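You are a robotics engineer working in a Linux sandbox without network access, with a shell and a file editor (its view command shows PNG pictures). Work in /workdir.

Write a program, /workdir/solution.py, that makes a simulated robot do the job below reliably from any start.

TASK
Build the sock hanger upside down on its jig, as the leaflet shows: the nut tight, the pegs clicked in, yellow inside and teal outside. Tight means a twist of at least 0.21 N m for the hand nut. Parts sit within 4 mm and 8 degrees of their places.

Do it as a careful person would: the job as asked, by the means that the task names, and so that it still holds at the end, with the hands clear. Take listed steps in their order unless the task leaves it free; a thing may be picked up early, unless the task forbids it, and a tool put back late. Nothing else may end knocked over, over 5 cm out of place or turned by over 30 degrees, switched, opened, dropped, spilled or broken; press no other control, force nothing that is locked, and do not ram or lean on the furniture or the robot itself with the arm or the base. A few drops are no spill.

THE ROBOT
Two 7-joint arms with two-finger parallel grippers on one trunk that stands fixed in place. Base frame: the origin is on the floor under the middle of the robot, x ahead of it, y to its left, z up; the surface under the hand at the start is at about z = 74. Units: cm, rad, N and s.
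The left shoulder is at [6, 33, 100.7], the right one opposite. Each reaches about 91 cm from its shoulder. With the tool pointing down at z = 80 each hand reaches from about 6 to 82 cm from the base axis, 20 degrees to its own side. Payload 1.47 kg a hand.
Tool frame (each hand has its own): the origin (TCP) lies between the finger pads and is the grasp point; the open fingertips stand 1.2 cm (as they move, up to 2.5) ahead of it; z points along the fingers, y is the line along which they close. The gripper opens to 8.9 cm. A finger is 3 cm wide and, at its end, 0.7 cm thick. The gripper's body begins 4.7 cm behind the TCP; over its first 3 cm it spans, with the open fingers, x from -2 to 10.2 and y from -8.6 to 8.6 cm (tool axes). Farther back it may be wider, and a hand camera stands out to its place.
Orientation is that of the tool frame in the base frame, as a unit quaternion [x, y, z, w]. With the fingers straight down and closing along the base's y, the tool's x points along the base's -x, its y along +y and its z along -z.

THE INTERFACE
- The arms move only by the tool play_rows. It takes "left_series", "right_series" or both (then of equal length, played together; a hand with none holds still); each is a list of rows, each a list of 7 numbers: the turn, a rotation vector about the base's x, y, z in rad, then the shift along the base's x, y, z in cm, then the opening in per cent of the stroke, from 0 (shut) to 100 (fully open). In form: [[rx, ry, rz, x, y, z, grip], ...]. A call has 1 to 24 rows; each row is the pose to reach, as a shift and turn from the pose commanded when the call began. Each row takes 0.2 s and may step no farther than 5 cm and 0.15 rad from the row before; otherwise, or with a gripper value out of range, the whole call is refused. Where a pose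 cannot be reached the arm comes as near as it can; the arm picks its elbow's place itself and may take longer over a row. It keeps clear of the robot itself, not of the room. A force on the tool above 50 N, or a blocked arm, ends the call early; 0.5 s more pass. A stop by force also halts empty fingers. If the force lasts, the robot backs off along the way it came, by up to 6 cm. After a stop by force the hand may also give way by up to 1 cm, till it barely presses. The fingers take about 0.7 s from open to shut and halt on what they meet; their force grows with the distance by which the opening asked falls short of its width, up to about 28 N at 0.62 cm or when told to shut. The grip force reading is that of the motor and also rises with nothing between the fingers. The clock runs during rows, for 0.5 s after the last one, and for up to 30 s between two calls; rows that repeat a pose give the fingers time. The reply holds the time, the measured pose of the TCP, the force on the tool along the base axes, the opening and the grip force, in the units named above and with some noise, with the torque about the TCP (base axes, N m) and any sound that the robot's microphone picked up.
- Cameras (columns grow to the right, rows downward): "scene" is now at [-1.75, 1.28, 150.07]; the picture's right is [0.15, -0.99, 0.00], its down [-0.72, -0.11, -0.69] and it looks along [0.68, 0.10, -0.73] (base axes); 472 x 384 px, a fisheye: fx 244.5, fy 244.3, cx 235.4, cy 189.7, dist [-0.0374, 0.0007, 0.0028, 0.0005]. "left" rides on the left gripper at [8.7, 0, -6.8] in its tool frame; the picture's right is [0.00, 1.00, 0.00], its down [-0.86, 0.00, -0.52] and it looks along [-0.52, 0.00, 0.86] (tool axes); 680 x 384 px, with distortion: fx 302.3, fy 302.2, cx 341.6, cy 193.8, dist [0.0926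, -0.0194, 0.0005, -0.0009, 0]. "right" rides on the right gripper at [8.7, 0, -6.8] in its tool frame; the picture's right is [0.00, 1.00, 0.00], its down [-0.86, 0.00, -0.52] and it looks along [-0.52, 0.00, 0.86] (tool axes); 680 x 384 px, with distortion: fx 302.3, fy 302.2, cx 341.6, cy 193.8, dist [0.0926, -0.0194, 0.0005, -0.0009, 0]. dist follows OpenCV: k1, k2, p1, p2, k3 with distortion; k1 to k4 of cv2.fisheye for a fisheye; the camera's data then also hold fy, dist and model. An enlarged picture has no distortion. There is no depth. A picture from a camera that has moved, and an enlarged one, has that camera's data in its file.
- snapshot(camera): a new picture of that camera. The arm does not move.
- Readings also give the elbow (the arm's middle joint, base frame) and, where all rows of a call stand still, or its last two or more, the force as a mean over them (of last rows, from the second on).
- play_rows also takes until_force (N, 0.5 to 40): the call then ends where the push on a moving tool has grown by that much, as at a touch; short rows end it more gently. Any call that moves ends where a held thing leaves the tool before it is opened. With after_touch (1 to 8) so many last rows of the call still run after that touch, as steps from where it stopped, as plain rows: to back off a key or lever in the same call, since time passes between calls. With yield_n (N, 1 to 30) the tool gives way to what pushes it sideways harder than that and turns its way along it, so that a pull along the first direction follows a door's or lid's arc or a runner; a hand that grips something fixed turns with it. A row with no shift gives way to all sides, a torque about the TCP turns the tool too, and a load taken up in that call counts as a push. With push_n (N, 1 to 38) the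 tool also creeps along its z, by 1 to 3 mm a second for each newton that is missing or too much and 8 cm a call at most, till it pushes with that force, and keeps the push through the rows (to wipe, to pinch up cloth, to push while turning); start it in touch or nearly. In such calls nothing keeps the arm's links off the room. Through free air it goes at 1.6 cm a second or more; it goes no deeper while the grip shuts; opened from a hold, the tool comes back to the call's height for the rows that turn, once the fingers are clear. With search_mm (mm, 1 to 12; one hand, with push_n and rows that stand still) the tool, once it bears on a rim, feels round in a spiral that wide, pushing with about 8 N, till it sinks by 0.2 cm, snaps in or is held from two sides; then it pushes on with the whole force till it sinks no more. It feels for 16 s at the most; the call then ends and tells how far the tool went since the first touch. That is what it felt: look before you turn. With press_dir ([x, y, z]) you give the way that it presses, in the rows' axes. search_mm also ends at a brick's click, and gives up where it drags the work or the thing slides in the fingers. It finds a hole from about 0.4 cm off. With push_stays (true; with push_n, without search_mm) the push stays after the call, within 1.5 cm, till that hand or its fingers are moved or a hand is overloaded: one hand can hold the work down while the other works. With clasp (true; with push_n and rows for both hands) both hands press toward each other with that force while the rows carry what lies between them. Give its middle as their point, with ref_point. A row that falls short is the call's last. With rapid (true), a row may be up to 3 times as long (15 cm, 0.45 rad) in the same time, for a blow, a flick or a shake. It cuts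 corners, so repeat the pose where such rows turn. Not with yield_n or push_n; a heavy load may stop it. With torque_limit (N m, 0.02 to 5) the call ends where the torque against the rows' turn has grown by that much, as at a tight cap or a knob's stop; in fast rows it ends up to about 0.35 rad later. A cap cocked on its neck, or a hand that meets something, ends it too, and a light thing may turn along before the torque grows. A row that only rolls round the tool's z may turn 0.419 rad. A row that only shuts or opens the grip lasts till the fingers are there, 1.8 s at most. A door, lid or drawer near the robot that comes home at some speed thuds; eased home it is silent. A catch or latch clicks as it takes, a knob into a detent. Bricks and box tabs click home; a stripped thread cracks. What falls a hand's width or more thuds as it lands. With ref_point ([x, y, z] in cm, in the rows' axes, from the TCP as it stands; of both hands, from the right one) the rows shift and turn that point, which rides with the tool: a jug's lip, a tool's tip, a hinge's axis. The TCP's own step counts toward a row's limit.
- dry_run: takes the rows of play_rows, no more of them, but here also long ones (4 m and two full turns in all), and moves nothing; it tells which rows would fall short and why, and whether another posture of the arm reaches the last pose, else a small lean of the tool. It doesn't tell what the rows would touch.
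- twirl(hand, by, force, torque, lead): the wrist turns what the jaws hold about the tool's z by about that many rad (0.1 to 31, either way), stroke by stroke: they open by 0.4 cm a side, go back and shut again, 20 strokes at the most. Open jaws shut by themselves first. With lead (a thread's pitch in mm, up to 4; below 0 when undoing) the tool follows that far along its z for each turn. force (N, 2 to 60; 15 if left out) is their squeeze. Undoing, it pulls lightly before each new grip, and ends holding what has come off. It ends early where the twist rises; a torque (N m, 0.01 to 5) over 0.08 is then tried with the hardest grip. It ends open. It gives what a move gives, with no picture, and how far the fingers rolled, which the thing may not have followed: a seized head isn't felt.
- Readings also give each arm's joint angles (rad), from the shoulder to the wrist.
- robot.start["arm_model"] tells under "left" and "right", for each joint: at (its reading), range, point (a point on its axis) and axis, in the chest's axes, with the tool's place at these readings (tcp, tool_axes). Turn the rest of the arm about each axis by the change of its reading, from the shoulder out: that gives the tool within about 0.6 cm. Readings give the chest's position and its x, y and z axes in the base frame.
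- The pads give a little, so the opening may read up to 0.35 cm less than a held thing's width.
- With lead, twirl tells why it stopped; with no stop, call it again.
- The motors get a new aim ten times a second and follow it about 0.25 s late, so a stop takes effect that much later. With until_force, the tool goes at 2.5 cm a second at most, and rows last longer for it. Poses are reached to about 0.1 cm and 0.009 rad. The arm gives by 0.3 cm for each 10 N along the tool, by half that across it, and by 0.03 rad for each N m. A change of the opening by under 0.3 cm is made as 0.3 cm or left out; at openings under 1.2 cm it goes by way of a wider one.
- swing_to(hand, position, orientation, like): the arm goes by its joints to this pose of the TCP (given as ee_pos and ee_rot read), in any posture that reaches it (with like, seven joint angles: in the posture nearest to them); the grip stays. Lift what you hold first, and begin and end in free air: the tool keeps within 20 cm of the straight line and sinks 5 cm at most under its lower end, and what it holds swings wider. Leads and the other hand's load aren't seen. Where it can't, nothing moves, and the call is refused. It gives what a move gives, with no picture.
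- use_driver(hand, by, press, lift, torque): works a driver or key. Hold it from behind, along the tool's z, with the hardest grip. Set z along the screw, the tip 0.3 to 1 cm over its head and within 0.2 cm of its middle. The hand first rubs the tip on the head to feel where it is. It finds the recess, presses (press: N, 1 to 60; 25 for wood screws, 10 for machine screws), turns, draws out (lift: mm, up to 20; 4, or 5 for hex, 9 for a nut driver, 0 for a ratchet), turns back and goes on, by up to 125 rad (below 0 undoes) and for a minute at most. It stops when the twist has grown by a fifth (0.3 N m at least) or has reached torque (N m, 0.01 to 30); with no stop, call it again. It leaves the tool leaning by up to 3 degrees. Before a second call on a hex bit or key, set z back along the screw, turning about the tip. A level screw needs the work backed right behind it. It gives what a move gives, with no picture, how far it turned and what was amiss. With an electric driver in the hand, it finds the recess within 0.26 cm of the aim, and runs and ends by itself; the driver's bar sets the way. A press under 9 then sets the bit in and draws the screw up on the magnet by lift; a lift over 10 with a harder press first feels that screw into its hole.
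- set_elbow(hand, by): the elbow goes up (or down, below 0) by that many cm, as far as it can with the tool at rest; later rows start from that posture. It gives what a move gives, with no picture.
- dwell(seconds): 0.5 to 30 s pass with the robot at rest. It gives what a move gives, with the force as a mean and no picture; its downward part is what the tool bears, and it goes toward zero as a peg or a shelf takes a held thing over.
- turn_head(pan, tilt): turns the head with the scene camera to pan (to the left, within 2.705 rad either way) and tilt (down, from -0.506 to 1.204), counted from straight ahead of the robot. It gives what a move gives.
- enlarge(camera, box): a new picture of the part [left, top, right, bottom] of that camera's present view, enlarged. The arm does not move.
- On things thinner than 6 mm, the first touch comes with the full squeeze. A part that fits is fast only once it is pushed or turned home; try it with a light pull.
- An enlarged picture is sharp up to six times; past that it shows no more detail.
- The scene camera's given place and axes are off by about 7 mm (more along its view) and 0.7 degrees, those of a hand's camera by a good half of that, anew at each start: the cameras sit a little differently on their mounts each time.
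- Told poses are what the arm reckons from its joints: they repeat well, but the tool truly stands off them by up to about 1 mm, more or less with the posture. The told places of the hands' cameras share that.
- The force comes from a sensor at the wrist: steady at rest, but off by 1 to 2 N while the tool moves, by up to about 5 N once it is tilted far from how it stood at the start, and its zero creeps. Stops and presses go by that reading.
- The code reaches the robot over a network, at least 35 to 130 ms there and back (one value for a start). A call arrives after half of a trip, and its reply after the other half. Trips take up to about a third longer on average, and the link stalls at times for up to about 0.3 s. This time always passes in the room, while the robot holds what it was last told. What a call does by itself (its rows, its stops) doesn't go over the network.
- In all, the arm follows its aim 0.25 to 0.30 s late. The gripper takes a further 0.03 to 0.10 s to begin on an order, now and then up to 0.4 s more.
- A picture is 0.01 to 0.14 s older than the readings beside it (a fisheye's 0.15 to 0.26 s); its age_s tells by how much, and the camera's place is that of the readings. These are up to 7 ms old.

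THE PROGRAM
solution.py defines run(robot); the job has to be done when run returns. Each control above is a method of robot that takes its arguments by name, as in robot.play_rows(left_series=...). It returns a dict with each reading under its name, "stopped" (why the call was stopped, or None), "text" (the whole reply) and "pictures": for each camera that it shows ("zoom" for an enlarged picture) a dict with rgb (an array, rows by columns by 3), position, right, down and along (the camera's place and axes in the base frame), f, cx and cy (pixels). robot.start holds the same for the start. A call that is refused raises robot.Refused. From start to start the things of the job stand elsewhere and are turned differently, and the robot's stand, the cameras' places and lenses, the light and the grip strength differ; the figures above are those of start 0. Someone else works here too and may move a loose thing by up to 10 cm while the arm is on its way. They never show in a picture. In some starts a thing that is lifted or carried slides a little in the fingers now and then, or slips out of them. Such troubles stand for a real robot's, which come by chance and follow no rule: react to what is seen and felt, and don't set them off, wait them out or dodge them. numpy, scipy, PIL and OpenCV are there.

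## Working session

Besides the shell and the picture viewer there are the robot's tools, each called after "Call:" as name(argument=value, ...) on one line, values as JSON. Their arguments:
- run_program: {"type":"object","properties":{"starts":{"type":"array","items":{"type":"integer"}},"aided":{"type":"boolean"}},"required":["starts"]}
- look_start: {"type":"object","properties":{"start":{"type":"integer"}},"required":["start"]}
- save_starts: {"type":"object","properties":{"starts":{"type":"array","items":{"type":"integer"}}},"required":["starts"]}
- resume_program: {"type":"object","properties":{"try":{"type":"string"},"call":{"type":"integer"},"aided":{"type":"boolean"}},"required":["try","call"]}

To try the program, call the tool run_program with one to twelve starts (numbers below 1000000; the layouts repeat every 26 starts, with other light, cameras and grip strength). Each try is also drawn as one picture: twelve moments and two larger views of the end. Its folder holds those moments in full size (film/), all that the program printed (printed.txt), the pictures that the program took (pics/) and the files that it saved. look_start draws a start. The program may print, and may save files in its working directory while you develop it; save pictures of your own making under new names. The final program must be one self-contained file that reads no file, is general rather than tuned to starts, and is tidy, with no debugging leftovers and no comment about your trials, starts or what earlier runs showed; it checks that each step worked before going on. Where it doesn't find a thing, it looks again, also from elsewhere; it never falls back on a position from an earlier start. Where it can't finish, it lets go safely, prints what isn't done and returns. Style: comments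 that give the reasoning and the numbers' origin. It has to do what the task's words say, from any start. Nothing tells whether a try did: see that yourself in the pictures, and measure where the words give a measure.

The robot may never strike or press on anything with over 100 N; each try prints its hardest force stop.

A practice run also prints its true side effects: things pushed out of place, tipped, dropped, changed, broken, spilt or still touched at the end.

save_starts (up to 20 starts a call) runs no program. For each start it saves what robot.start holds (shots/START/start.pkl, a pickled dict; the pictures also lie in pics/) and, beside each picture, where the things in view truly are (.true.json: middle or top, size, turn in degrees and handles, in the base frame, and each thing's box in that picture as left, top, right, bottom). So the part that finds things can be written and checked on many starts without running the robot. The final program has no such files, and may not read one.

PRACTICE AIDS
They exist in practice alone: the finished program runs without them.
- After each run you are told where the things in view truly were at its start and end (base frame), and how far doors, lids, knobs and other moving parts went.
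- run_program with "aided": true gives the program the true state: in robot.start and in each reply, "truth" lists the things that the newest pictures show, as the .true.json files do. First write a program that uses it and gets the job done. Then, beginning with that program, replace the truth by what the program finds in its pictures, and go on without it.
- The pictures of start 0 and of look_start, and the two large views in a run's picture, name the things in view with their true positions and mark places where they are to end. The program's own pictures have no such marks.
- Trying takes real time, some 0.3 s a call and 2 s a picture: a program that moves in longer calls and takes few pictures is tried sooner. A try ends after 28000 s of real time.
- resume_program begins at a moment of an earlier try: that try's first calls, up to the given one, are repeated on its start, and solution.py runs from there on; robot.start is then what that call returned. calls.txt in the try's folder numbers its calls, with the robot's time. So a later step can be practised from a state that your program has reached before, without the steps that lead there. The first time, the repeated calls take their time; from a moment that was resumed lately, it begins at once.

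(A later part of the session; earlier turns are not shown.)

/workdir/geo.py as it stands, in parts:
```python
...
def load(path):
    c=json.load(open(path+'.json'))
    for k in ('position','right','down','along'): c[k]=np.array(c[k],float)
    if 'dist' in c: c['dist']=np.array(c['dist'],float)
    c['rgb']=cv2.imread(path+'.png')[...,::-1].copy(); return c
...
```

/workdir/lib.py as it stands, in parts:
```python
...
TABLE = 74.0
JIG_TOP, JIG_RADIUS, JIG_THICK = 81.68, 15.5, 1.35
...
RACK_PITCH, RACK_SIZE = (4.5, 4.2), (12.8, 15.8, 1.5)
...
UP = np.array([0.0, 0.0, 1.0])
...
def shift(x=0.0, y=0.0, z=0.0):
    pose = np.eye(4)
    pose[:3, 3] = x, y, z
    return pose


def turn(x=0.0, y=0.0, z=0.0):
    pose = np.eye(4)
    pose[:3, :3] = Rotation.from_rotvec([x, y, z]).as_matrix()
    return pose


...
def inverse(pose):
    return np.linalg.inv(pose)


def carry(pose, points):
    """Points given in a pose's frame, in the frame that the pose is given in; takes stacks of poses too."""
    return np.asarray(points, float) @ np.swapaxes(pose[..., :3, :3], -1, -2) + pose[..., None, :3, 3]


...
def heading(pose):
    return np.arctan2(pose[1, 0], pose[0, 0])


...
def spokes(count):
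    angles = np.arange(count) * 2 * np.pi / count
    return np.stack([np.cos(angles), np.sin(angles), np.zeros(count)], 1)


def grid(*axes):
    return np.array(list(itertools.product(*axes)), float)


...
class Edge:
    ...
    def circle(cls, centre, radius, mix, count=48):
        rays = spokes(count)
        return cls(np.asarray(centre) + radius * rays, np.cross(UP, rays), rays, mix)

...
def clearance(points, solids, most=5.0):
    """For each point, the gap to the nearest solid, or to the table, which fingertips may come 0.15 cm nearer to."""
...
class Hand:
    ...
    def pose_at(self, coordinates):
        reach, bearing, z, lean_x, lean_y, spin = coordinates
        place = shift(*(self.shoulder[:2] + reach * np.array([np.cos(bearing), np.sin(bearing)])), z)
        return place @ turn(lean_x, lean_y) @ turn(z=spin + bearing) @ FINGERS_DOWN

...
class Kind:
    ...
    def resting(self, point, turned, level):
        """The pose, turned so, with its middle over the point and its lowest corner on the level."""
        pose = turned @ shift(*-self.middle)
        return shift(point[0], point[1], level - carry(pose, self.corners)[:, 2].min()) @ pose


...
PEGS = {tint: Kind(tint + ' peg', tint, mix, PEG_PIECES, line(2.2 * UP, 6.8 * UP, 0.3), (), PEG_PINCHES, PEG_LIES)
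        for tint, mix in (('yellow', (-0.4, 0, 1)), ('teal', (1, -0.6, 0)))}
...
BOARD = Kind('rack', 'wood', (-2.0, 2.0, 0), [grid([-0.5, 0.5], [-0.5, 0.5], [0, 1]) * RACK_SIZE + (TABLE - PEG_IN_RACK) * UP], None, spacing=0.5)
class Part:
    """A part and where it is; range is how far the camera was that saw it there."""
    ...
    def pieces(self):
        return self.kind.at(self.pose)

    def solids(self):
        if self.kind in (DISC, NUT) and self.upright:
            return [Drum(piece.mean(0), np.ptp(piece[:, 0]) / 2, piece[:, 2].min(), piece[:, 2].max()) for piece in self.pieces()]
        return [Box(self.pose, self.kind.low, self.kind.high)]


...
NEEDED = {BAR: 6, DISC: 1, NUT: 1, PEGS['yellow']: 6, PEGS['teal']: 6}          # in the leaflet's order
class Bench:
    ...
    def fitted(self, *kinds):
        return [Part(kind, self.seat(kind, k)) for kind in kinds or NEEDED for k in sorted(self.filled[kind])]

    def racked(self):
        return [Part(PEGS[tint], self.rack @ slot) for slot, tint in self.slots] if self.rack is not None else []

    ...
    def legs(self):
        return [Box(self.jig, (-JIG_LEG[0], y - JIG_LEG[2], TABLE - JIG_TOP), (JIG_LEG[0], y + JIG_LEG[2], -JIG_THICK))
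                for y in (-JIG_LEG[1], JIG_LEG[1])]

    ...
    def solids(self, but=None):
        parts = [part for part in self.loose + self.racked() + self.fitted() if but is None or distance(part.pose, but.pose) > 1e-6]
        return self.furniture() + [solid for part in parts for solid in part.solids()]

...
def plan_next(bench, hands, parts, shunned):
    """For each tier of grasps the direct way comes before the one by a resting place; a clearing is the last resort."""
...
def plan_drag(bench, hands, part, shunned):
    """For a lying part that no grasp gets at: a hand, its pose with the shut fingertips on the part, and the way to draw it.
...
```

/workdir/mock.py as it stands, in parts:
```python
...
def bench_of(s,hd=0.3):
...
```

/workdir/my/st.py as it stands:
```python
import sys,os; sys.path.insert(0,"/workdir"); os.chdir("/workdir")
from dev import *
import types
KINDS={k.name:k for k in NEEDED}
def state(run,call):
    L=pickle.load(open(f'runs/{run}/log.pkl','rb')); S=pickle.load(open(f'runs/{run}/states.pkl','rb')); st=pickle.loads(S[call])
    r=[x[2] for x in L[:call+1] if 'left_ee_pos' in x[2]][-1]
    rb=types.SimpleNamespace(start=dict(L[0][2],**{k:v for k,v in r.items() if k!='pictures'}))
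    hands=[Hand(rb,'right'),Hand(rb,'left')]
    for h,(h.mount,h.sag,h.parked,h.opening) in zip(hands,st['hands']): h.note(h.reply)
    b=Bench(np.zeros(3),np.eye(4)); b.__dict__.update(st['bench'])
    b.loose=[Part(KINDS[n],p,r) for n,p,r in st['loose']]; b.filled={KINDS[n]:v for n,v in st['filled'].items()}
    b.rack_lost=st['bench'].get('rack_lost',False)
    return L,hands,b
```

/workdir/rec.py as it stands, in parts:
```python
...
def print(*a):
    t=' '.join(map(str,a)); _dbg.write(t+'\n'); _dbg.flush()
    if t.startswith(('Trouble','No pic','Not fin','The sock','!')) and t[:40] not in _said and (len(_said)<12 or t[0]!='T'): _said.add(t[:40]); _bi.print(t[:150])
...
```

```bash
cd /workdir; tail -22 runs/041_start218/dbg.txt | cut -c1-150 | grep -v push; cat > my/g218.py <<'E'
import sys,time; sys.path.insert(0,'/workdir/my')
from st import *
S=pickle.load(open('runs/041_start218/states.pkl','rb')); c=sorted(S)[-1]
L,hands,b=state('041_start218',c); p=b.loose[0]
print(c,p.middle,p.pose[:3,2].round(2),'rack',b.rack[:2,3],np.degrees(heading(b.rack)),len(b.slots),carry(b.rack,BOARD.corners)[::2,:2].round(1).tolist(),b.jig[:3,3])
def draw(b,extra=()):
    im=np.full((700,700,3),255,np.uint8); f=lambda P:np.int32([350,350]+14*(np.asarray(P)[:,1::-1]-b.jig[1::-1,3])*-1)
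    cv2.polylines(im,[f(carry(b.jig,JIG_RADIUS*spokes(60)))],True,(0,120,200))
    for leg in b.legs(): cv2.polylines(im,[cv2.convexHull(f(carry(leg.pose,grid(*zip(-leg.half,leg.half)))))],True,(0,60,120))
    cv2.polylines(im,[cv2.convexHull(f(carry(b.rack,BOARD.corners)))],True,(0,120,0))
    for q in b.loose+b.racked()+b.fitted():
        for pc in q.pieces(): cv2.polylines(im,[cv2.convexHull(f(pc))],True,(200,0,0) if q in b.loose else (150,150,150))
    for P in extra:
        for u in f(P): cv2.circle(im,tuple(map(int,u)),1,(0,0,255))
    cv2.imwrite('my/a.png',im)
draw(b)
t=time.time(); print(plan_drag(b,hands,p,[]),time.time()-t)
E
python3 my/g218.py
```

```text
  stray 3 [41.85 -8.71 74.6 ] [ 0. -1. -0.] flat 2.72 free 2.71 [[0.9, 1.26], [0.94, 1.25], [0.89, 1.27]]
  stray 3 [41.9  -8.72 74.6 ] [ 0. -1. -0.] flat 2.77 free 2.66 [[0.94, 1.25], [0.89, 1.28], [0.95, 1.25]]
Traceback (most recent call last):
  File "solution.py", line 2378, in build
    self.assemble()
    ~~~~~~~~~~~~~^^
  File "solution.py", line 2357, in assemble
    self.place(*self.pick(kind))
                ~~~~~~~~~^^^^^^
  File "solution.py", line 2417, in _tr
    print('@',_dump(self),kind.name,'cpu %.0f'%_tm.process_time()); return _transfer(self,kind)
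                                                                           ~~~~~~~~~^^^^^^^^^^^
  File "solution.py", line 1986, in pick
    bench, plan = self.bench, self.approach(kind)
                              ~~~~~~~~~~~~~^^^^^^
  File "solution.py", line 1969, in approach
    plan = self.plan(kind)
  File "solution.py", line 1945, in plan
    raise Stuck(f'no {kind.name} can be reached')
<run_path>.Stuck: no teal peg can be reached

Not finished: no teal peg can be reached. Still to be fitted: 1 x teal peg
459 [41.907 -8.701 74.6  ] [-0.99  0.11 -0.  ] rack [ 41.099 -19.019] -113.02954125752548 0 [[36.3, -10.0], [50.9, -16.2], [31.3, -21.8], [45.9, -28.0]] [45.969  3.986 81.68 ]
None 0.6118340492248535
```

View /workdir/my/a.png

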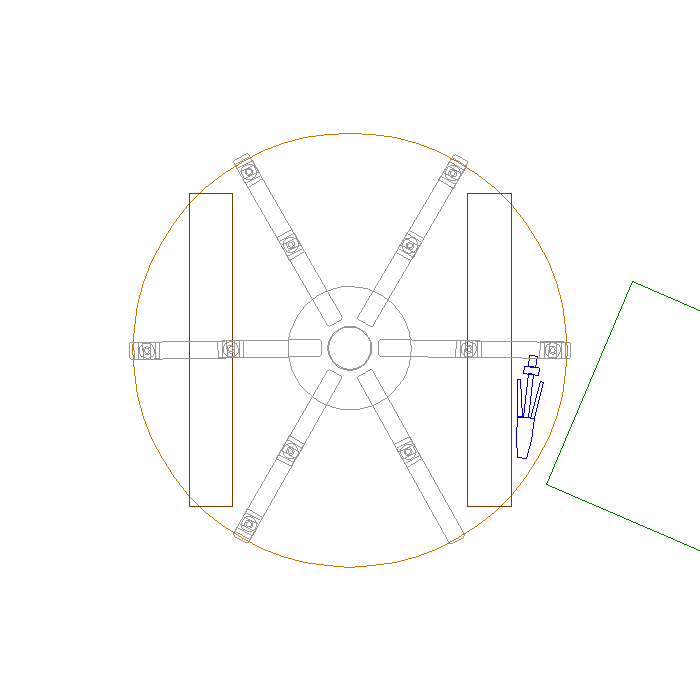

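```bash
cd /workdir; cat > my/sp.py <<'E'
"""offline: can stray pegs at random places be fetched?  usage: sp.py N seed"""
import sys,time; sys.path.insert(0,'/workdir')
from mock import *
T=PEGS['teal']
def case(i):
    rng=np.random.default_rng(i); s=int(rng.integers(26)); hands,B=bench_of(s,np.radians(30+rng.normal()*3)); hands=hands[::-1]
    B.loose=[]; B.slots=[]
    for k in NEEDED: B.filled[k]=set(range(NEEDED[k]))
    B.filled[T].remove(int(rng.integers(6)))
    for h in hands: h.pose=h.pose_at([33,h.sign,105,0,0,3.0]); h.parked=True
    a,c=B.rack[:2,3],B.jig[:2,3]
    while 1:
        xy=a+(c-a)*rng.uniform(-0.1,0.8)+rng.normal(size=2)*5; lie=T.lies[0] if rng.random()<.8 else T.lies[2]
        lv=[TABLE,TABLE,TABLE+1.5,JIG_TOP][rng.integers(4)]
        p=Part(T,T.resting(xy,turn(z=rng.uniform(0,6.3))@lie,lv)); r=np.linalg.norm(xy-c)
        if clearance(carry(p.pose,T.skin)+0.05*UP,B.solids()).min()<0.02: continue
        if lv==TABLE and (r<12 or abs(xy[1]-c[1])<9 and r<13.5): continue
        if lv==JIG_TOP and r>14.5: continue
        if lv==TABLE+1.5 and (abs(carry(inverse(B.rack),[p.middle])[0][:2])>np.array(RACK_SIZE[:2])/2-0.7).any(): continue
        B.loose=[p]; return s,hands,B,p,lv
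def solve_case(hands,B,p):
    o=''
    for n in range(4):
        P=plan_next(B,hands,[p],())
        if P: return o+('S' if P.target.seat is not None else 'R' if P.target.cost<7 else 'C'),P
        D=plan_drag(B,hands,p,[])
        if not D: return o+'-',None
        o+='d'; p=Part(T,shift(*D[2])@p.pose); B.loose=[p]
    return o+'-',None
if __name__=='__main__':
    res={}
    for i in (range(int(sys.argv[1]),int(sys.argv[2])) if sys.argv[1].isdigit() else map(int,sys.argv[2:])):
        s,hands,B,p,lv=case(i); t=time.time(); o,P=solve_case(hands,B,p); res.setdefault((lv,o),[]).append(i)
        if '-' in o or time.time()-t>40: print(i,'lay',s,lv,o,(p.middle-B.jig[:3,3])[:2].round(1),p.pose[:2,2].round(1),'jig',B.jig[:2,3].round(),'%.0fs'%(time.time()-t),flush=True)
    print({k:len(v) for k,v in sorted(res.items())})
E
(timeout 550 python3 my/sp.py 0 60 > my/a.txt 2>&1 &  timeout 550 python3 my/sp.py 60 120 > my/b.txt 2>&1; wait); cat my/a.txt my/b.txt
```

```text
{(74.0, 'C'): 3, (74.0, 'R'): 3, (74.0, 'S'): 14, (74.0, 'dC'): 2, (74.0, 'dS'): 3, (75.5, 'C'): 5, (75.5, 'S'): 26, (81.68, 'C'): 4}
85 lay 18 74.0 - [ -3.1 -12.9] [-1.  0.] jig [61.  5.] 3s
{(74.0, '-'): 1, (74.0, 'C'): 8, (74.0, 'R'): 4, (74.0, 'S'): 16, (74.0, 'dC'): 1, (74.0, 'dS'): 1, (75.5, 'C'): 2, (75.5, 'S'): 18, (81.68, 'C'): 8, (81.68, 'S'): 1}
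```

```bash
cd /workdir && cp -r src my/src_041 && wc src/*.py && cat build.sh res.sh ed.py && cat src/i_job.py
```

```text
   142    692   5104 src/a_head.py
   197   1343  10784 src/b_view.py
   323   2354  18301 src/c_hand.py
   124    984   7279 src/d_parts.py
    71    518   3998 src/e_jig.py
   234   1866  13165 src/f_spot.py
   108   1029   7588 src/f_stray.py
   262   1855  15560 src/g_bench.py
   313   2745  19296 src/h_plan.py
   617   3955  34605 src/i_job.py
  2391  17341 135680 total
#!/bin/bash
# usage: build.sh [extra dev file ...]
cd /workdir; cat src/[a-m]_*.py "$@" > solution.py; cat src/[a-m]_*.py > lib.py; python3 -m py_compile solution.py
#!/bin/bash
# usage: res.sh RUNDIR CALL  -> dev build that resumes there
cd /workdir; python3 -c "
import pickle,sys
print('\n_STATE='+repr(pickle.load(open('runs/$1/states.pkl','rb'))[$2]))" > my/state.py && shift 2 && ./build.sh my/state.py "$@" rec.py
def sub(f,a,b,n=1):
    s=open('src/'+f).read(); assert s.count(a)>=1,(f,a); assert n==0 or s.count(a)==n,(f,a,s.count(a)); open('src/'+f,'w').write(s.replace(a,b))
def between(f,a,b,new):
    s=open('src/'+f).read(); i=s.index(a); j=s.index(b,i) if b else len(s); open('src/'+f,'w').write(s[:i]+new+s[j:])


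# ---------------------------------------------------------------- the job
TIGHT, TIGHT_ENOUGH = 0.29, 0.25                     # N m; 0.21 is asked for, and the reading scatters by about 0.02
THREAD_PITCH, NUT_RUN = 0.2, 37.7                    # the nut runs down 1.2 cm of thread, six turns
CLICK_LIMIT = 46                                     # N; push fits take up to 45, and at 50 the arm stops and backs off
TRIES, TROUBLES = 60, 16                             # parts taken and troubles met before the job is given up
# Where to set a plug on, along the pads and across them; the socket's chamfer draws it in from 0.2 cm off.
PECKS = np.array([(0, 0), (0.22, 0), (-0.22, 0), (0, 0.22), (0, -0.22), (0.3, 0.22), (-0.3, -0.22), (0.3, -0.22), (-0.3, 0.22), (0.48, 0), (-0.48, 0)])
# Where to look for parts, from the jig's middle: on both sides, behind it, before it, and farther out.
LOOKOUTS = [(3, 28), (3, -28), (20, 0), (-17, 0), (21, 27), (21, -27), (-10, 44), (-10, -44), (12, 48), (12, -48), (36, 34), (36, -34), (0, 0)]
LOOKOUTS += [tuple(far * ray[:2]) for far, count in ((19, 8), (9, 3), (36, 10)) for ray in spokes(count) if far * ray[0] > -22]      # once more, from elsewhere


class Job:
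    def __init__(self, robot):
        self.robot = robot
        self.hands = [Hand(robot, 'right'), Hand(robot, 'left')]
        self.bench = None
        self.shunned = []                            # tool poses at which a grasp has failed
        self.last_eye = np.zeros(3)

    def other(self, hand):
        return next(other for other in self.hands if other is not hand)

    # ---- getting about
    def park(self, hand, solids=()):
        """Takes a hand out to its own side, above everything, clear of the other hand and of the head's view."""
        if hand.parked:
            return
        pose = hand.pose_at([33, hand.sign * 1.0, 105, 0, 0, np.clip(hand.standing()[5], 1.2, 5.0)])
        try:
            hand.travel(pose, [*(self.bench.solids() if self.bench else []), *solids])
        except Trouble:
            if distance(hand.pose, pose) > 12:       # an ill posture falls short even here, and is mended by the swing
                raise
        hand.parked = True
        if hand.flipped or abs(hand.joints[2]) > 0.7 or not near(hand.pose, pose, 1, 0.1):
            hand.unwind(pose)

    def go(self, hand, pose):
        self.park(self.other(hand))
        if hand.flipped or hand.wound_up and not hand.kind:
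            self.park(hand)
        hand.parked = False
        hand.travel(pose, self.bench.solids())

    def reaches(self, hand, pose):
        """Goes to a pose for which others could stand in, and tells whether that worked."""
        try:
            self.go(hand, pose)
        except Trouble as trouble:
            print('No picture from there:', trouble)
            return False
        return True

    def look_at(self, points, far=34, screens=()):
        """A picture of these points, with what it shows taken in; None if no hand gets there."""
        hand, pose = vantage(self.bench, self.hands, points, far, [*self.bench.furniture(), *screens], self.last_eye)
        if hand is None:
            return None
        hand.opening, self.last_eye = 3.0, (pose @ hand.mount)[:3, 3]
        if not self.reaches(hand, pose):
            return None
        view = hand.look()
        self.bench.scan(view)
        return view

    def look_round(self, point):
        return self.look_at(np.r_[point[:2], TABLE] + np.vstack([radius * spokes(8) for radius in (3, 7, 11)]))

    def study(self, part):
        """Looks closely at a loose part; a dropped peg's height and tilt only show from two sides."""
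        screens = [solid for other in self.bench.racked() + self.bench.fitted() if distance(other.pose, part.pose) > 1 for solid in other.solids()]
        for _ in range(1 + (part.kind in PEGS.values())):
            self.look_at(carry(part.pose, part.kind.face), 22, screens)

    def search(self, found):
        """Follows the traces of what is missing, and looks at one stretch of the table after another, till found() holds."""
        bench, visited = self.bench, []
        lookouts = [bench.jig[:2, 3] + offset for offset in LOOKOUTS]
        while not found() and lookouts:
            point = bench.traces.pop()[:2] if bench.traces else lookouts.pop(0)
            if all(np.linalg.norm(point - other) > 3 for other in visited):
                visited.append(point)
                bench.upset |= len(visited) > 12     # what has not shown up by now does not lie as it did
                self.look_round(point)
        return bool(found())

    def inspect(self):
        """Looks over the hanger from above, and closer where that leaves a doubt; frees the seats that plainly have no part."""
        bench = self.bench
        doubts = [(kind, k) for kind in (PEGS.values() if bench.filled[DISC] else [BAR]) for k in sorted(bench.filled[kind])]
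        points, far = carry(bench.jig, 14 * spokes(12)), 40
        for _ in range(5):
            view = self.look_at(points, far)
            if view:
                bench.follow_hub(view)
                doubts = [doubt for doubt in doubts if not bench.confirm(view, *doubt)]
            print(' inspect', view is not None, [(kind.name, k) for kind, k in doubts], round(np.degrees(heading(bench.hub)), 1), np.degrees(bench.swing).round(1))  # DEBUG
            if not doubts:
                return
            doubts = doubts[1:] + doubts[:1]
            points, far = carry(bench.seat(*doubts[0]), doubts[0][0].face), 26

    # ---- the first look
    def survey(self):
        for hand in self.hands:
            self.park(hand)
        self.bench = bench = Bench(*self.spot_jig())
        views = []
        for hand in self.hands:
            views += [self.measure_jig(hand), self.look_round(bench.jig[:2, 3] + [3, 28 * hand.sign])]
        leaflet, shares = fit([view.behind([carry(bench.jig, barrel(JIG_RADIUS + 0.5, -JIG_THICK, 0, 48))]) for view in views if view],
                              leaflet_edges, bench.leaflet, [1.0, 1.0, 0, 0, 0, 0.04], (2.0, 0.8, 0.3))
        print('leaflet', (inverse(bench.leaflet) @ leaflet)[:2, 3].round(2), leaflet[:2, 3].round(1), round(np.degrees(heading(leaflet)), 1), shares.round(2))  # DEBUG
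        if shares.max() > 0.5:
            bench.leaflet = leaflet
        if not self.search(lambda: not bench.rack_lost):
            raise Trouble('the rack of pegs is nowhere to be seen')

    def spot_jig(self):
        """The hub and the leaflet as the head's camera sees them, with the head turned elsewhere if need be."""
        for aim in (None, (0.0, 0.8), (0.45, 0.8), (-0.45, 0.8), (0.0, 1.05), (0.0, 0.6)):
            if aim:
                self.robot.turn_head(pan=aim[0], tilt=aim[1])
            view = View(self.robot.snapshot(camera='scene')['pictures']['scene'])
            centre = spot_hub(view)
            leaflet = None if centre is None else spot_leaflet(view, centre)
            if leaflet is not None:
                return centre, leaflet
        raise Trouble('the jig and the leaflet are nowhere to be seen')

    def measure_jig(self, hand):
        """Looks down on the hub, with the bright plate behind the fingers: for this hand's camera, the jig's place and the pins."""
        bench = self.bench
        reach, bearing, z = hand.coordinates(bench.jig)[:3]
        hand.opening = STROKE
        for spin in sorted((1.0, 2.0, 3.1, 4.2, 5.2), key=lambda spin: abs(spin - hand.standing()[5])):
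            poses = [hand.pose_at([reach, bearing, z, lean * np.sin(bearing), -lean * np.cos(bearing), spin]) @ shift(z=-back)
                     for lean in (0, 0.15, 0.3, 0.45, 0.6) for back in (11, 15)]
            free = [pose for pose in poses if hand.slack(pose) > 1 and hand.room(pose[None], STROKE, bench.solids())[0] > 3]
            view = hand.calibrate() if free and self.reaches(hand, free[0]) else None
            if view is None:
                continue
            jig, shares = fit([view], rims, bench.jig, [2, 2, 0.15, 0, 0, 0], (2.0, 0.8, 0.3, 0.12))
            print('jig', hand.side, jig[:3, 3].round(2), shares.round(2))  # DEBUG
            if shares.min() > 0.4:
                hand.correct_height(view, jig[2, 3] - JIG_TOP)
                centre = np.r_[jig[:2, 3], JIG_TOP]
                bench.leaflet = shift(*centre - bench.jig[:3, 3]) @ bench.leaflet        # the head's camera errs alike for both
                bench.jig = shift(*centre)
                bench.hub = bench.jig @ turn(z=hub_heading(view, centre))
                print('heading', round(np.degrees(heading(bench.hub)), 1), (inverse(CAMERA_MOUNT) @ hand.mount)[:3, 3].round(2))  # DEBUG
                return view
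        raise Trouble(f'the {hand.side} hand gets no clear view of the hub')

    # ---- taking a part
    def plan(self, kind):
        """Parts on the jig go first, since they are in the way. Where no grasp fits, a closer look may show room, or a drag make it."""
        bench = self.bench
        for attempt in range(6):
            if not self.search(lambda: bench.supply(kind)):
                raise Stuck(f'no {kind.name} is to be seen')
            parts = [part for part in bench.supply(kind) if part.middle[2] > JIG_TOP and attempt < 4] or bench.supply(kind)
            plan = plan_next(bench, self.hands, parts, self.shunned)
            if plan:
                return plan
            part = parts[attempt // 2 % len(parts)]
            self.study(self.drag(part) if attempt and part in bench.loose else part)
        raise Stuck(f'no {kind.name} can be reached')

    def drag(self, part):
        """Draws a part into the open with the shut fingertips, whose pads grip better than the table; gives it as it should then lie."""
        plan = plan_drag(self.bench, self.hands, part, self.shunned)
        if plan is None:
            return part
        hand, tool, way = plan
        print('drag', part.kind.name, hand.side, part.middle.round(1), way.round(1), 'lean %.2f' % np.arccos(-tool[2, 2].clip(-1, 1)))  # DEBUG
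        self.shunned.append(tool)                    # if the part is still there afterwards, this was no way to move it
        hand.opening = 0
        self.go(hand, tool @ shift(z=-APPROACH))
        hand.move(tool @ shift(z=-1.5), step=1.0)
        hand.feel(tool, 2, step=0.4) or hand.feel(shift(z=-0.7) @ tool, 2, step=0.25)
        hand.move(shift(*way) @ hand.pose, step=0.5, push_n=2.5, press_dir=[0, 0, -1])
        hand.move(shift(z=3) @ hand.pose)
        self.bench.take(part)
        self.bench.traces.append(part.middle + way)
        return Part(part.kind, shift(*way) @ part.pose)

    def approach(self, kind):
        """Brings a hand to just before a part and gives the plan; the last look is from there, since a part may be moved."""
        bench, looked = self.bench, None
        for looks in itertools.count():
            plan = self.plan(kind)
            hand, ready = plan.hand, plan.grasp.tool @ shift(z=-APPROACH)
            if hand is looked and near(hand.pose, ready, 1.6, 0.2) and not hand.parked:
                return plan
            hand.opening = plan.grasp.opening
            self.shunned.append(plan.grasp.tool)
            self.go(hand, ready)
            self.shunned.pop()
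            if looks == 5:
                return plan                          # the views disagree, so the fingers have to tell
            bench.scan(hand.look())
            looked = hand
            if all(np.linalg.norm(other.middle - plan.part.middle) > 2 for other in bench.supply(kind)):
                bench.traces.append(plan.part.middle)

    def pick(self, kind):
        """Takes a part of this kind; gives the hand, and where the part is to go."""
        bench, plan = self.bench, self.approach(kind)
        hand, part, grasp = plan[:3]
        ready = grasp.tool @ shift(z=-APPROACH)
        print('pick', kind.name, hand.side, part.middle.round(2), round(np.degrees(heading(part.pose)), 1), 'lean %.2f open %.1f cost %.1f' % (np.arccos(-grasp.tool[2, 2].clip(-1, 1)), grasp.opening, grasp.cost), 'seat', plan.target.seat, 't', hand.reply['t'])  # DEBUG
        self.shunned.append(grasp.tool)
        if abs(hand.opening - grasp.opening) > 0.05 or not near(hand.pose, ready, 0.25, 0.03):
            hand.opening = grasp.opening
            hand.move(ready, step=1.0)
        fault = self.seize(hand, plan)
        if fault:
            if hand.holds(grasp.width):
                hand.feel(grasp.tool, 5)
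            hand.take_up(None)
            hand.grip(grasp.opening)
            hand.move(ready, rest=1)
            if kind in PEGS.values():                # it may lean in its hole, or have been knocked over
                bench.take(part)
            bench.scan(hand.look())
            bench.traces.append(part.middle)
            raise Trouble(f'the {kind.name} was not taken: {fault}')
        self.shunned.pop()
        bench.take(part)
        return hand, plan.target

    @staticmethod
    def seize(hand, plan):
        """Goes down on the part, closes the fingers and draws it out; gives what went wrong, if anything."""
        grasp = plan.grasp
        if hand.feel(grasp.tool, 6):
            if distance(hand.pose, grasp.tool) > 0.35:
                return 'the fingers met something on their way'
            hand.move(shift(z=0.2) @ hand.pose)      # a fingertip has grazed the table
        hand.grip(0)
        if not hand.holds(grasp.width):
            return f'the fingers closed to {hand.width:.1f} cm'
        hand.take_up(plan.part.kind, grasp.held, grasp.width)
        for pose in plan.way_out:
            if hand.move(pose, step=0.6, until_force=8):
                return 'it is caught' if hand.holds(grasp.width) else 'it slipped out of the fingers'
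        return None

    # ---- putting it on
    def put(self, hand, target):
< truncated lines 279-359 >
...STUD_HEIGHT - BAR_HEIGHT) * seated,
                NUT: (STUD_HEIGHT - BAR_HEIGHT - DISC_HEIGHT) * seated}.get(kind, PEG_PLUG * (target.pose[2, 2] > 0.9))
        hand.move(shift(z=max(free, 0.7) + 0.5) @ goal, step=1.0)
        zero, hand.clicked = hand.force, False
        # The nut comes down most slowly: its thread takes hold with a jerk that can shake the hanger.
        hand.feel(shift(z=-0.15 if free else -0.6) @ goal, 3, step=0.1 if seated and kind is NUT else 0.25)
        print(' down %.2f' % hand.above(goal), hand.force, hand.reply.get('heard'))  # DEBUG
        if not hand.holds(hand.span):
            return False
        if seated and kind is NUT:                   # it sinks 0.4 cm over the stud's tip before the thread takes it
            return 0.5 < hand.above(goal) < free - 0.2 or self.caught(hand, zero)
        if hand.above(goal) > max(free, 0.7) + 0.4:
            return False
        if seated and kind in PEGS.values():
            return self.click_in(hand, goal, zero)
        if hand.above(goal) > 0.25 and free:
            hand.play([hand.pose] * 2, push_n=6, search_mm=4, press_dir=[0, 0, -1])
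            print(' search %.2f' % hand.above(goal), hand.reply.get(f'the {hand.side} tool went since the first touch'), (hand.reply['stopped'] or '')[28:90])  # DEBUG
        return (hand.above(goal) < 0.25 or not free) and hand.holds(hand.span)

    @staticmethod
    def caught(hand, zero):
        """Whether the held part is fast on the hanger, which weighs 2.5 N and would follow it out of the jig; if so it is set back."""
        start = hand.pose
        hand.move(shift(z=0.6) @ start, step=0.15, rest=3)
        print(' caught?', (hand.force - zero).round(2))  # DEBUG
        if hand.force[2] > zero[2] - 0.8:
            return False
        hand.move(start, step=0.15)
        return True

    def click_in(self, hand, goal, zero):
        """Presses a peg that touches its bar home, and tells whether it clicked.

        Under 13 N a plug that has entered sinks by 0.15 cm or more, and one on the socket's rim does not sink at all.
        That one may still slip in as the load comes off; else it is set on a little aside. A sliding search would spin the hub.
        """
        for peck in PECKS:
            aim = shift(*peck @ np.array([np.cross(goal[:3, 1], UP), goal[:3, 1]])) @ goal
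            if any(peck):
                hand.play([shift(z=0.35) @ hand.pose, shift(z=hand.above(goal) + 0.35) @ aim])
                hand.feel(shift(z=-0.15) @ aim, 3, step=0.25)
                print(' peck %.2f' % hand.above(goal), peck)  # DEBUG
            touch = hand.above(goal)
            if touch < 0.15 and not hand.clicked or not hand.holds(hand.span):
                return False                         # it has missed the bar
            for force in (13, 3):
                if hand.above(goal) > touch - 0.1 and not hand.clicked:
                    self.push(hand, aim, zero, force, touch)
            if hand.clicked or hand.above(goal) < touch - 0.1:
                self.push(hand, aim, zero, CLICK_LIMIT, touch)
                self.push(hand, aim, zero, 3, touch)
                return hand.clicked or self.caught(hand, zero)
        return False

    @staticmethod
    def push(hand, aim, zero, force, touch):
        """Brings the load on a peg to this force, unless it clicks, or sinks by the plug's whole length without a click.

        Arm and pads give by 0.3 to 0.5 cm for 10 N and creep sideways; each step aims anew, and yields to a side load.
        """
        aside = (hand.pose - aim)[:2, 3] / 2
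        for _ in range(12):
            load = hand.force - zero
            if abs(force - load[2]) < 2.5 or force > load[2] and (hand.clicked or hand.above(aim) < touch - PEG_PLUG):
                break
            aside = np.clip(aside + 0.012 * load[:2], -0.25, 0.25)
            depth = np.clip((0.05 if load[2] < 20 else 0.032) * (force - load[2]), -1.0, 0.7 if load[2] < 5 else 0.45)
            hand.play([shift(*aside, hand.above(aim) - depth * part) @ aim for part in (0.5, 1, 1, 1)])
            print('  push %.2f' % hand.above(aim), (hand.force - zero).round(1), (hand.pose - aim)[:2, 3].round(2), hand.reply.get('heard') or '', hand.reply['stopped'] or '')  # DEBUG

    def release(self, hand):
        if not hand.opening:
            hand.grip(release_opening(hand.pose, hand.span))
        hand.take_up(None)
        if tips_over(hand.pose):
            hand.move(hand.pose @ shift(z=-3), step=1.0)
        hand.move(shift(z=6) @ hand.pose, step=1.5, rest=1)

    def place(self, hand, target):
        """Puts what the hand holds on its seat, or on a resting place, and checks that it is there."""
        bench, kind = self.bench, hand.kind
        target = self.put(hand, target)
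        grip, held = hand.pose, hand.held
        self.release(hand)
        view = hand.look()
        if target.seat is None:
            bench.lay(Part(kind, target.pose))
            bench.traces.append(target.pose[:3, 3])
            bench.scan(view)
            return
        bench.filled[kind].add(target.seat)
        hand.correct_height(view, bench.follow_hub(view))
        if kind is NUT:
            self.screw_on(hand, grip, held)
            view = hand.look()
            bench.follow_hub(view)
        print(' after', looks_like(view, kind, bench.seat(kind, target.seat)), bench.hub[:2, 3].round(2), round(np.degrees(heading(bench.hub)), 1), 'sag %.2f' % hand.sag, 'swing', np.degrees(bench.swing).round(1))  # DEBUG
        if not looks_like(view, kind, bench.seat(kind, target.seat)):
            view = self.look_at(carry(bench.seat(kind, target.seat), kind.face), 26)
            if view:
                bench.follow_hub(view)
                bench.confirm(view, kind, target.seat)
        if target.seat not in bench.filled[kind]:
            raise Trouble(f'the {kind.name} did not stay on')

    def tidy(self):
        """After a trouble: lays down a part that is still held, to be taken anew, and notes where one was lost."""
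        bench = self.bench
        for hand in self.hands:
            for attempt in range(3):
                if hand.kind and hand.holds(hand.span):
                    with contextlib.suppress(Trouble):
                        hand.feel(shift(z=3) @ hand.pose, 5)
                        targets = ([] if attempt == 1 else rests(bench, hand.kind)) + clearings(bench, hand.kind, hand.pose @ hand.held)
                        self.place(hand, plan_put(bench, hand, hand.kind, hand.held, targets))
            if hand.kind:
                bench.traces.append((hand.pose @ hand.held)[:3, 3])
                with contextlib.suppress(Trouble):
                    if hand.holds(hand.span):        # no place would do, so it goes down on whatever is beneath
                        hand.feel(shift(z=TABLE - hand.pose[2, 3]) @ hand.pose, 3)
                        self.release(hand)
                hand.take_up(None)

    # ---- the nut
    def steady(self, hand):
        """The hub would spin with the nut, so this hand holds the end of a bar, leaning out of the turning hand's way."""
        bench, centre = self.bench, self.bench.jig[:3, 3]
        turning = [Drum(centre, 12, JIG_TOP + 10.3, JIG_TOP + 45), Drum(centre, 7.5, JIG_TOP + 3.3, JIG_TOP + 10.3)]
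        ways = []
        for bar in bench.fitted(BAR):
            grasp = grasps(bar, 2.6)
            slack = np.minimum(hand.slack(grasp.tool), hand.slack(grasp.tool @ shift(z=-APPROACH)))
            side = unit(bar.middle - centre) @ unit(hand.shoulder - self.other(hand).shoulder)
            ways += [(grasp.cost[k] - 2 * side, bar, grasp.tool[k]) for k in np.flatnonzero((slack > 2) & (abs(grasp.opening - 2.9) < 0.01))]
        for _, bar, tool in sorted(ways, key=lambda way: way[0]):
            path = tool @ shifts(np.linspace(-APPROACH, 0, 3)[:, None] * UP)
            if hand.room(path, 2.9, bench.solids(but=bar)).min() > 0 and hand.room(path, 2.9, turning).min() > 0.5:
                hand.opening, hand.parked = 2.9, False
                hand.travel(path[0], bench.solids() + turning)
                blocked = hand.feel(tool, 5)
                if not blocked:
                    hand.grip(0)
                if blocked or not hand.holds(BAR_WIDTH):
                    hand.grip(2.9)
                    hand.move(path[0])
                    raise Trouble('the hanger could not be held')
                return path[0], turning
        raise Trouble('no bar can be held')

    def screw_on(self, hand, grip, held):
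        """Screws the nut tight while the other hand holds the hanger; it was let go on the stud's tip, with the tool at grip."""
        other = self.other(hand)
        for _ in range(3):
            try:
                back, turning = self.steady(other)
                break
            except Trouble as trouble:
                print('Trouble:', trouble)
                self.inspect()
                hand.opening = NUT_WIDTH + 1.2
                self.go(hand, shift(z=6) @ grip)
        else:
            raise DeadEnd('the hanger cannot be held, so the nut is not tight')
        try:
            hand.move(grip, step=1.0)
            hand.take_up(NUT, held, NUT_WIDTH)
            self.tighten(hand)
            self.release(hand)
        except Trouble:
            self.bench.filled[NUT].clear()
            raise
        finally:
            other.grip(2.9)
            other.move(back)
            self.park(other, turning)

    def tighten(self, hand):
        """Runs the nut down stroke by stroke, following the thread, and tightens it by the wrist's torque reading."""
        axis = shift(*(hand.pose @ hand.held)[:2, 3], hand.pose[2, 3])
        first, last = 5.4, 0.9                       # the spins between which the last joint turns freely

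        def roll(to, step, lead, **options):
            """Rolls the tool to a spin, going down by lead for each turn; gives how far it turned."""
            start = hand.posture(hand.pose)[1]
            angles = np.linspace(0, start - to, int(np.ceil(abs(start - to) / step)) + 1)[1:]
            hand.play([hand.pose @ shift(z=lead * angle / (2 * np.pi)) @ turn(z=angle) for angle in angles], **options)
            angle = start - hand.posture(hand.pose)[1]
            axis[2, 3] -= lead * angle / (2 * np.pi)
            return angle

        def regrip(spin):
            """Takes the nut anew at this spin, upright over the stud; gives the torque's zero."""
            hand.grip(NUT_WIDTH + 1.0)
            roll(spin, 0.39, 0)
            hand.move(axis @ turn(z=heading(hand.pose @ FINGERS_DOWN)) @ FINGERS_DOWN)
            zero = hand.twist
            hand.grip(0)
            if not hand.holds(NUT_WIDTH - 0.1):
                raise Trouble('the nut is not on the stud')
            return zero

        def twist_to(torque):
            """The seated nut takes about 1.5 N m for each rad, but the pads may roll over a lobe before they bite again.

            Gives the highest twist; gives up if the nut turns on without that rise.
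            """
            zero, peak = regrip(first), 0.0
            for step in range(40):
                hand.play([hand.pose @ turn(z=np.clip((torque + 0.02 - peak) / 1.5, 0.035, 0.08))] * 3)
                peak = max(peak, hand.twist - zero)
                print(' twist', hand.twist - zero, zero, round(hand.posture(hand.pose)[1], 3), hand.reply.get('heard'))  # DEBUG
                if peak >= torque or step > 4 and peak < 0.06:
                    break
            return peak

        turned = 0.0
        for _ in range(20):
            # A stop takes effect 0.3 s late, so the last turns are slow.
            regrip(first)
            turned += roll(last, 0.39 if turned < NUT_RUN - 11 else 0.14, THREAD_PITCH, torque_limit=0.08)
            print(' stroke %.1f z %.2f' % (turned, hand.pose[2, 3]), hand.force, hand.reply[hand.side + '_ft_torque'], hand.width, round(hand.joints[6], 2), (hand.reply['stopped'] or '')[28:70])  # DEBUG
            seated = turned > NUT_RUN - 8
            twist = twist_to(TIGHT if seated else 0.15) if hand.reply['stopped'] else 0.0
            if seated and twist >= TIGHT_ENOUGH:
                hand.grip(NUT_WIDTH + 1.2)
                return
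            if not seated and twist >= 0.15:
                break
        # It binds before it is down, or never comes down: it goes off again, to be set on anew.
        turned = min(turned, NUT_RUN) + 2 * np.pi
        while turned > 0:
            regrip(last)
            turned += min(roll(first, 0.39, THREAD_PITCH * (turned > 2 * np.pi)), -1.0)
        if hand.feel(shift(z=HOVER[NUT]) @ hand.pose, 2):
            self.release(hand)
            raise DeadEnd('the nut is stuck on the stud')
        raise Trouble('the nut did not run down the thread')

    # ---- the whole
    def assemble(self):
        """Fits part after part in the leaflet's order; a part may go by a resting place, and a few tries may fail."""
        bench, order, troubles = self.bench, list(NEEDED), 0
        for _ in range(TRIES):
            kind = next((kind for kind in order if bench.lacking(kind)), None)
            if kind is None:
                return
            try:
                self.place(*self.pick(kind))
                if not bench.lacking(kind) and NEEDED[kind] > 1:
                    self.inspect()
            except Trouble as trouble:
                troubles, bench.upset = troubles + 1, True
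                if isinstance(trouble, Stuck) and kind is PEGS['yellow'] is not order[-1]:
                    order[-2:] = order[:-3:-1]       # the teal pegs in the rack may be what hides it or is in the way
                elif isinstance(trouble, DeadEnd) or troubles > TROUBLES:
                    raise
                print('Trouble:', trouble)
                self.tidy()
                self.inspect()
                if not isinstance(trouble, Stuck):
                    self.search(lambda: len(bench.supply(kind)) >= bench.lacking(kind))
                    for peg in [part for part in bench.loose if part.kind is kind and kind in PEGS.values()]:
                        self.study(peg)
        raise DeadEnd('it took too many tries')

    def build(self):
        try:
            self.survey()
            self.assemble()
            print('The sock hanger is built.')
        except Exception as trouble:                 # whatever it is, the hands still have to let go and draw back
            print(__import__('traceback').format_exc()[-900:])  # DEBUG
            self.tidy()
            lacking = {kind.name: self.bench.lacking(kind) if self.bench else count for kind, count in NEEDED.items()}
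            print(f'Not finished: {trouble}. Still to be fitted:', ', '.join(f'{count} x {name}' for name, count in lacking.items() if count))
        for hand in self.hands:
            with contextlib.suppress(Trouble):
                self.park(hand)


def run(robot):
    Job(robot).build()
```

```bash
cd /workdir && sed -n 276,362p src/i_job.py
```

```text
                target = plan_put(bench, hand, kind, hand.held, goals + rests(bench, kind), leads_on(bench, self.hands, kind, TIERS[0], lambda part: goals))
                continue
            place = self.aim_at_socket(view, kind, target) if kind in PEGS.values() and target.seat is not None else target.pose
            goal = place @ inverse(hand.held)
            print(' aim', (shift(z=HOVER[kind]) @ goal - hand.pose)[:3, 3].round(2), turn_between(hand.pose, goal).round(3), 'hub', bench.hub[:2, 3].round(2), round(np.degrees(heading(bench.hub)), 1), 'sag %.2f' % hand.sag)  # DEBUG
            if not near(hand.pose, shift(z=HOVER[kind]) @ goal, 1.0, 0.1):
                continue
            if self.set_down(hand, goal, target):
                return target
            hand.move(shift(z=HOVER[kind]) @ goal, step=0.6)
            if target.seat is None and not (kind in PEGS.values() and target.pose[2, 2] > 0.9):
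                bench.bumps.append(Part(kind, target.pose).middle)
                bench.traces.append(bench.bumps[-1])
                raise Trouble(f'something lies where the {kind.name} was to rest')
        raise Trouble(f'the {kind.name} does not go on')

    def measure_hold(self, hand, view):
        """How the part lies in the fingers: the pads fix it sideways, but it may slide and turn between them.

        Only a bar is long enough to show a millimetre of depth or a degree of tilt, so for the other parts
        those are taken to be as they were picked, unless they have plainly changed.
        """
        kind, pads, spans = hand.kind, view.tool @ shift(z=tip_ahead(hand.width) - 0.6), (0.6, 0.25, 0.1)
        expected, spread = view.tool @ hand.held, [0.4, 0.03, 0.25, 0.015, 0.08, 0.015]
        pose, shares = fit([view], kind.edges, expected, spread, spans, pads)
        if kind in PEGS.values() and shares[0] < 0.55:
            start = slip_between(self.bench.sighting(view, kind), kind, expected, pads)
            pose, shares = max((pose, shares), fit([view], kind.edges, start, spread, spans, pads), key=lambda fitted: fitted[1][0])
        change = inverse(pads) @ pose @ inverse(expected) @ pads
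        print(' hold', change[:3, 3].round(2), turn_between(np.eye(4), change).round(3), shares.round(2), looks_like(view, kind, pose), hand.width)  # DEBUG
        if kind is not BAR and abs(change[2, 3]) < 0.25 and abs(change[0, 2]) < 0.06:
            pose, shares = fit([view], kind.edges, expected, [0.3, 0.03, 0.04, 0.01, 0.01, 0.01], spans, pads)
            slide = (inverse(pads) @ pose @ inverse(expected) @ pads)[0, 3]
            print(' hold2 %.2f' % slide, shares.round(2))  # DEBUG
            if kind in PEGS.values() and abs(slide + 0.08) < 0.3:
                # Seen end on, a peg reads 0.08 cm short and scatters as much as its pick does, so the two are averaged.
                pose = shift(*pads[:3, 0] * (0.08 - slide) / 2) @ pose
        if shares[0] > 0.4:
            hand.take_up(kind, inverse(view.tool) @ pose, hand.span)

    def aim_at_socket(self, view, kind, target):
        """The peg's place by the socket's own ring and its bar's edges; a bar has a degree of play between the ribs."""
        bar, ring = self.bench.seat(BAR, target.seat), RINGS[kind.tint]
        view = view.behind(self.bench.hanger_pieces(DISC, NUT, *PEGS.values()))

        def edges(view, pose):
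            outline = BAR.outline(view, pose)
            return [ring, outline.only(abs(outline.points[:, 0] - SOCKET[kind.tint]) < 3)]

        pose, shares = fit([view], edges, bar, [0.2, 0.3, 0, 0, 0, 0.01], (0.4, 0.2, 0.1), bar @ shift(SOCKET[kind.tint]))
        print(' socket', (inverse(target.pose) @ pose @ inverse(bar) @ target.pose)[:3, 3].round(2), shares.round(2))  # DEBUG
        if shares.max() < 0.4 and view.shows(carry(bar, ring.points)).mean() > 0.5:
            raise Trouble('the socket is not where it should be')
        return pose @ inverse(bar) @ target.pose if shares.max() > 0.4 else target.pose

    def set_down(self, hand, goal, target):
        """Lowers the held part till the tool is at the goal; tells whether it got there."""
        kind, seated = hand.kind, target.seat is not None
        # How far over its place the part can first touch: a bar the pin's top, the disc and the nut the stud's, a peg the hole's rim.
        free = {BAR: PIN_HEIGHT * seated, DISC: (STUD_HEIGHT - BAR_HEIGHT) * seated,
                NUT: (STUD_HEIGHT - BAR_HEIGHT - DISC_HEIGHT) * seated}.get(kind, PEG_PLUG * (target.pose[2, 2] > 0.9))
        hand.move(shift(z=max(free, 0.7) + 0.5) @ goal, step=1.0)
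        zero, hand.clicked = hand.force, False
        # The nut comes down most slowly: its thread takes hold with a jerk that can shake the hanger.
        hand.feel(shift(z=-0.15 if free else -0.6) @ goal, 3, step=0.1 if seated and kind is NUT else 0.25)
        print(' down %.2f' % hand.above(goal), hand.force, hand.reply.get('heard'))  # DEBUG
        if not hand.holds(hand.span):
            return False
        if seated and kind is NUT:                   # it sinks 0.4 cm over the stud's tip before the thread takes it
            return 0.5 < hand.above(goal) < free - 0.2 or self.caught(hand, zero)
        if hand.above(goal) > max(free, 0.7) + 0.4:
            return False
        if seated and kind in PEGS.values():
            return self.click_in(hand, goal, zero)
        if hand.above(goal) > 0.25 and free:
            hand.play([hand.pose] * 2, push_n=6, search_mm=4, press_dir=[0, 0, -1])
            print(' search %.2f' % hand.above(goal), hand.reply.get(f'the {hand.side} tool went since the first touch'), (hand.reply['stopped'] or '')[28:90])  # DEBUG
        return (hand.above(goal) < 0.25 or not free) and hand.holds(hand.span)

    @staticmethod
    def caught(hand, zero):
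        """Whether the held part is fast on the hanger, which weighs 2.5 N and would follow it out of the jig; if so it is set back."""
        start = hand.pose
        hand.move(shift(z=0.6) @ start, step=0.15, rest=3)
        print(' caught?', (hand.force - zero).round(2))  # DEBUG
        if hand.force[2] > zero[2] - 0.8:
            return False
```

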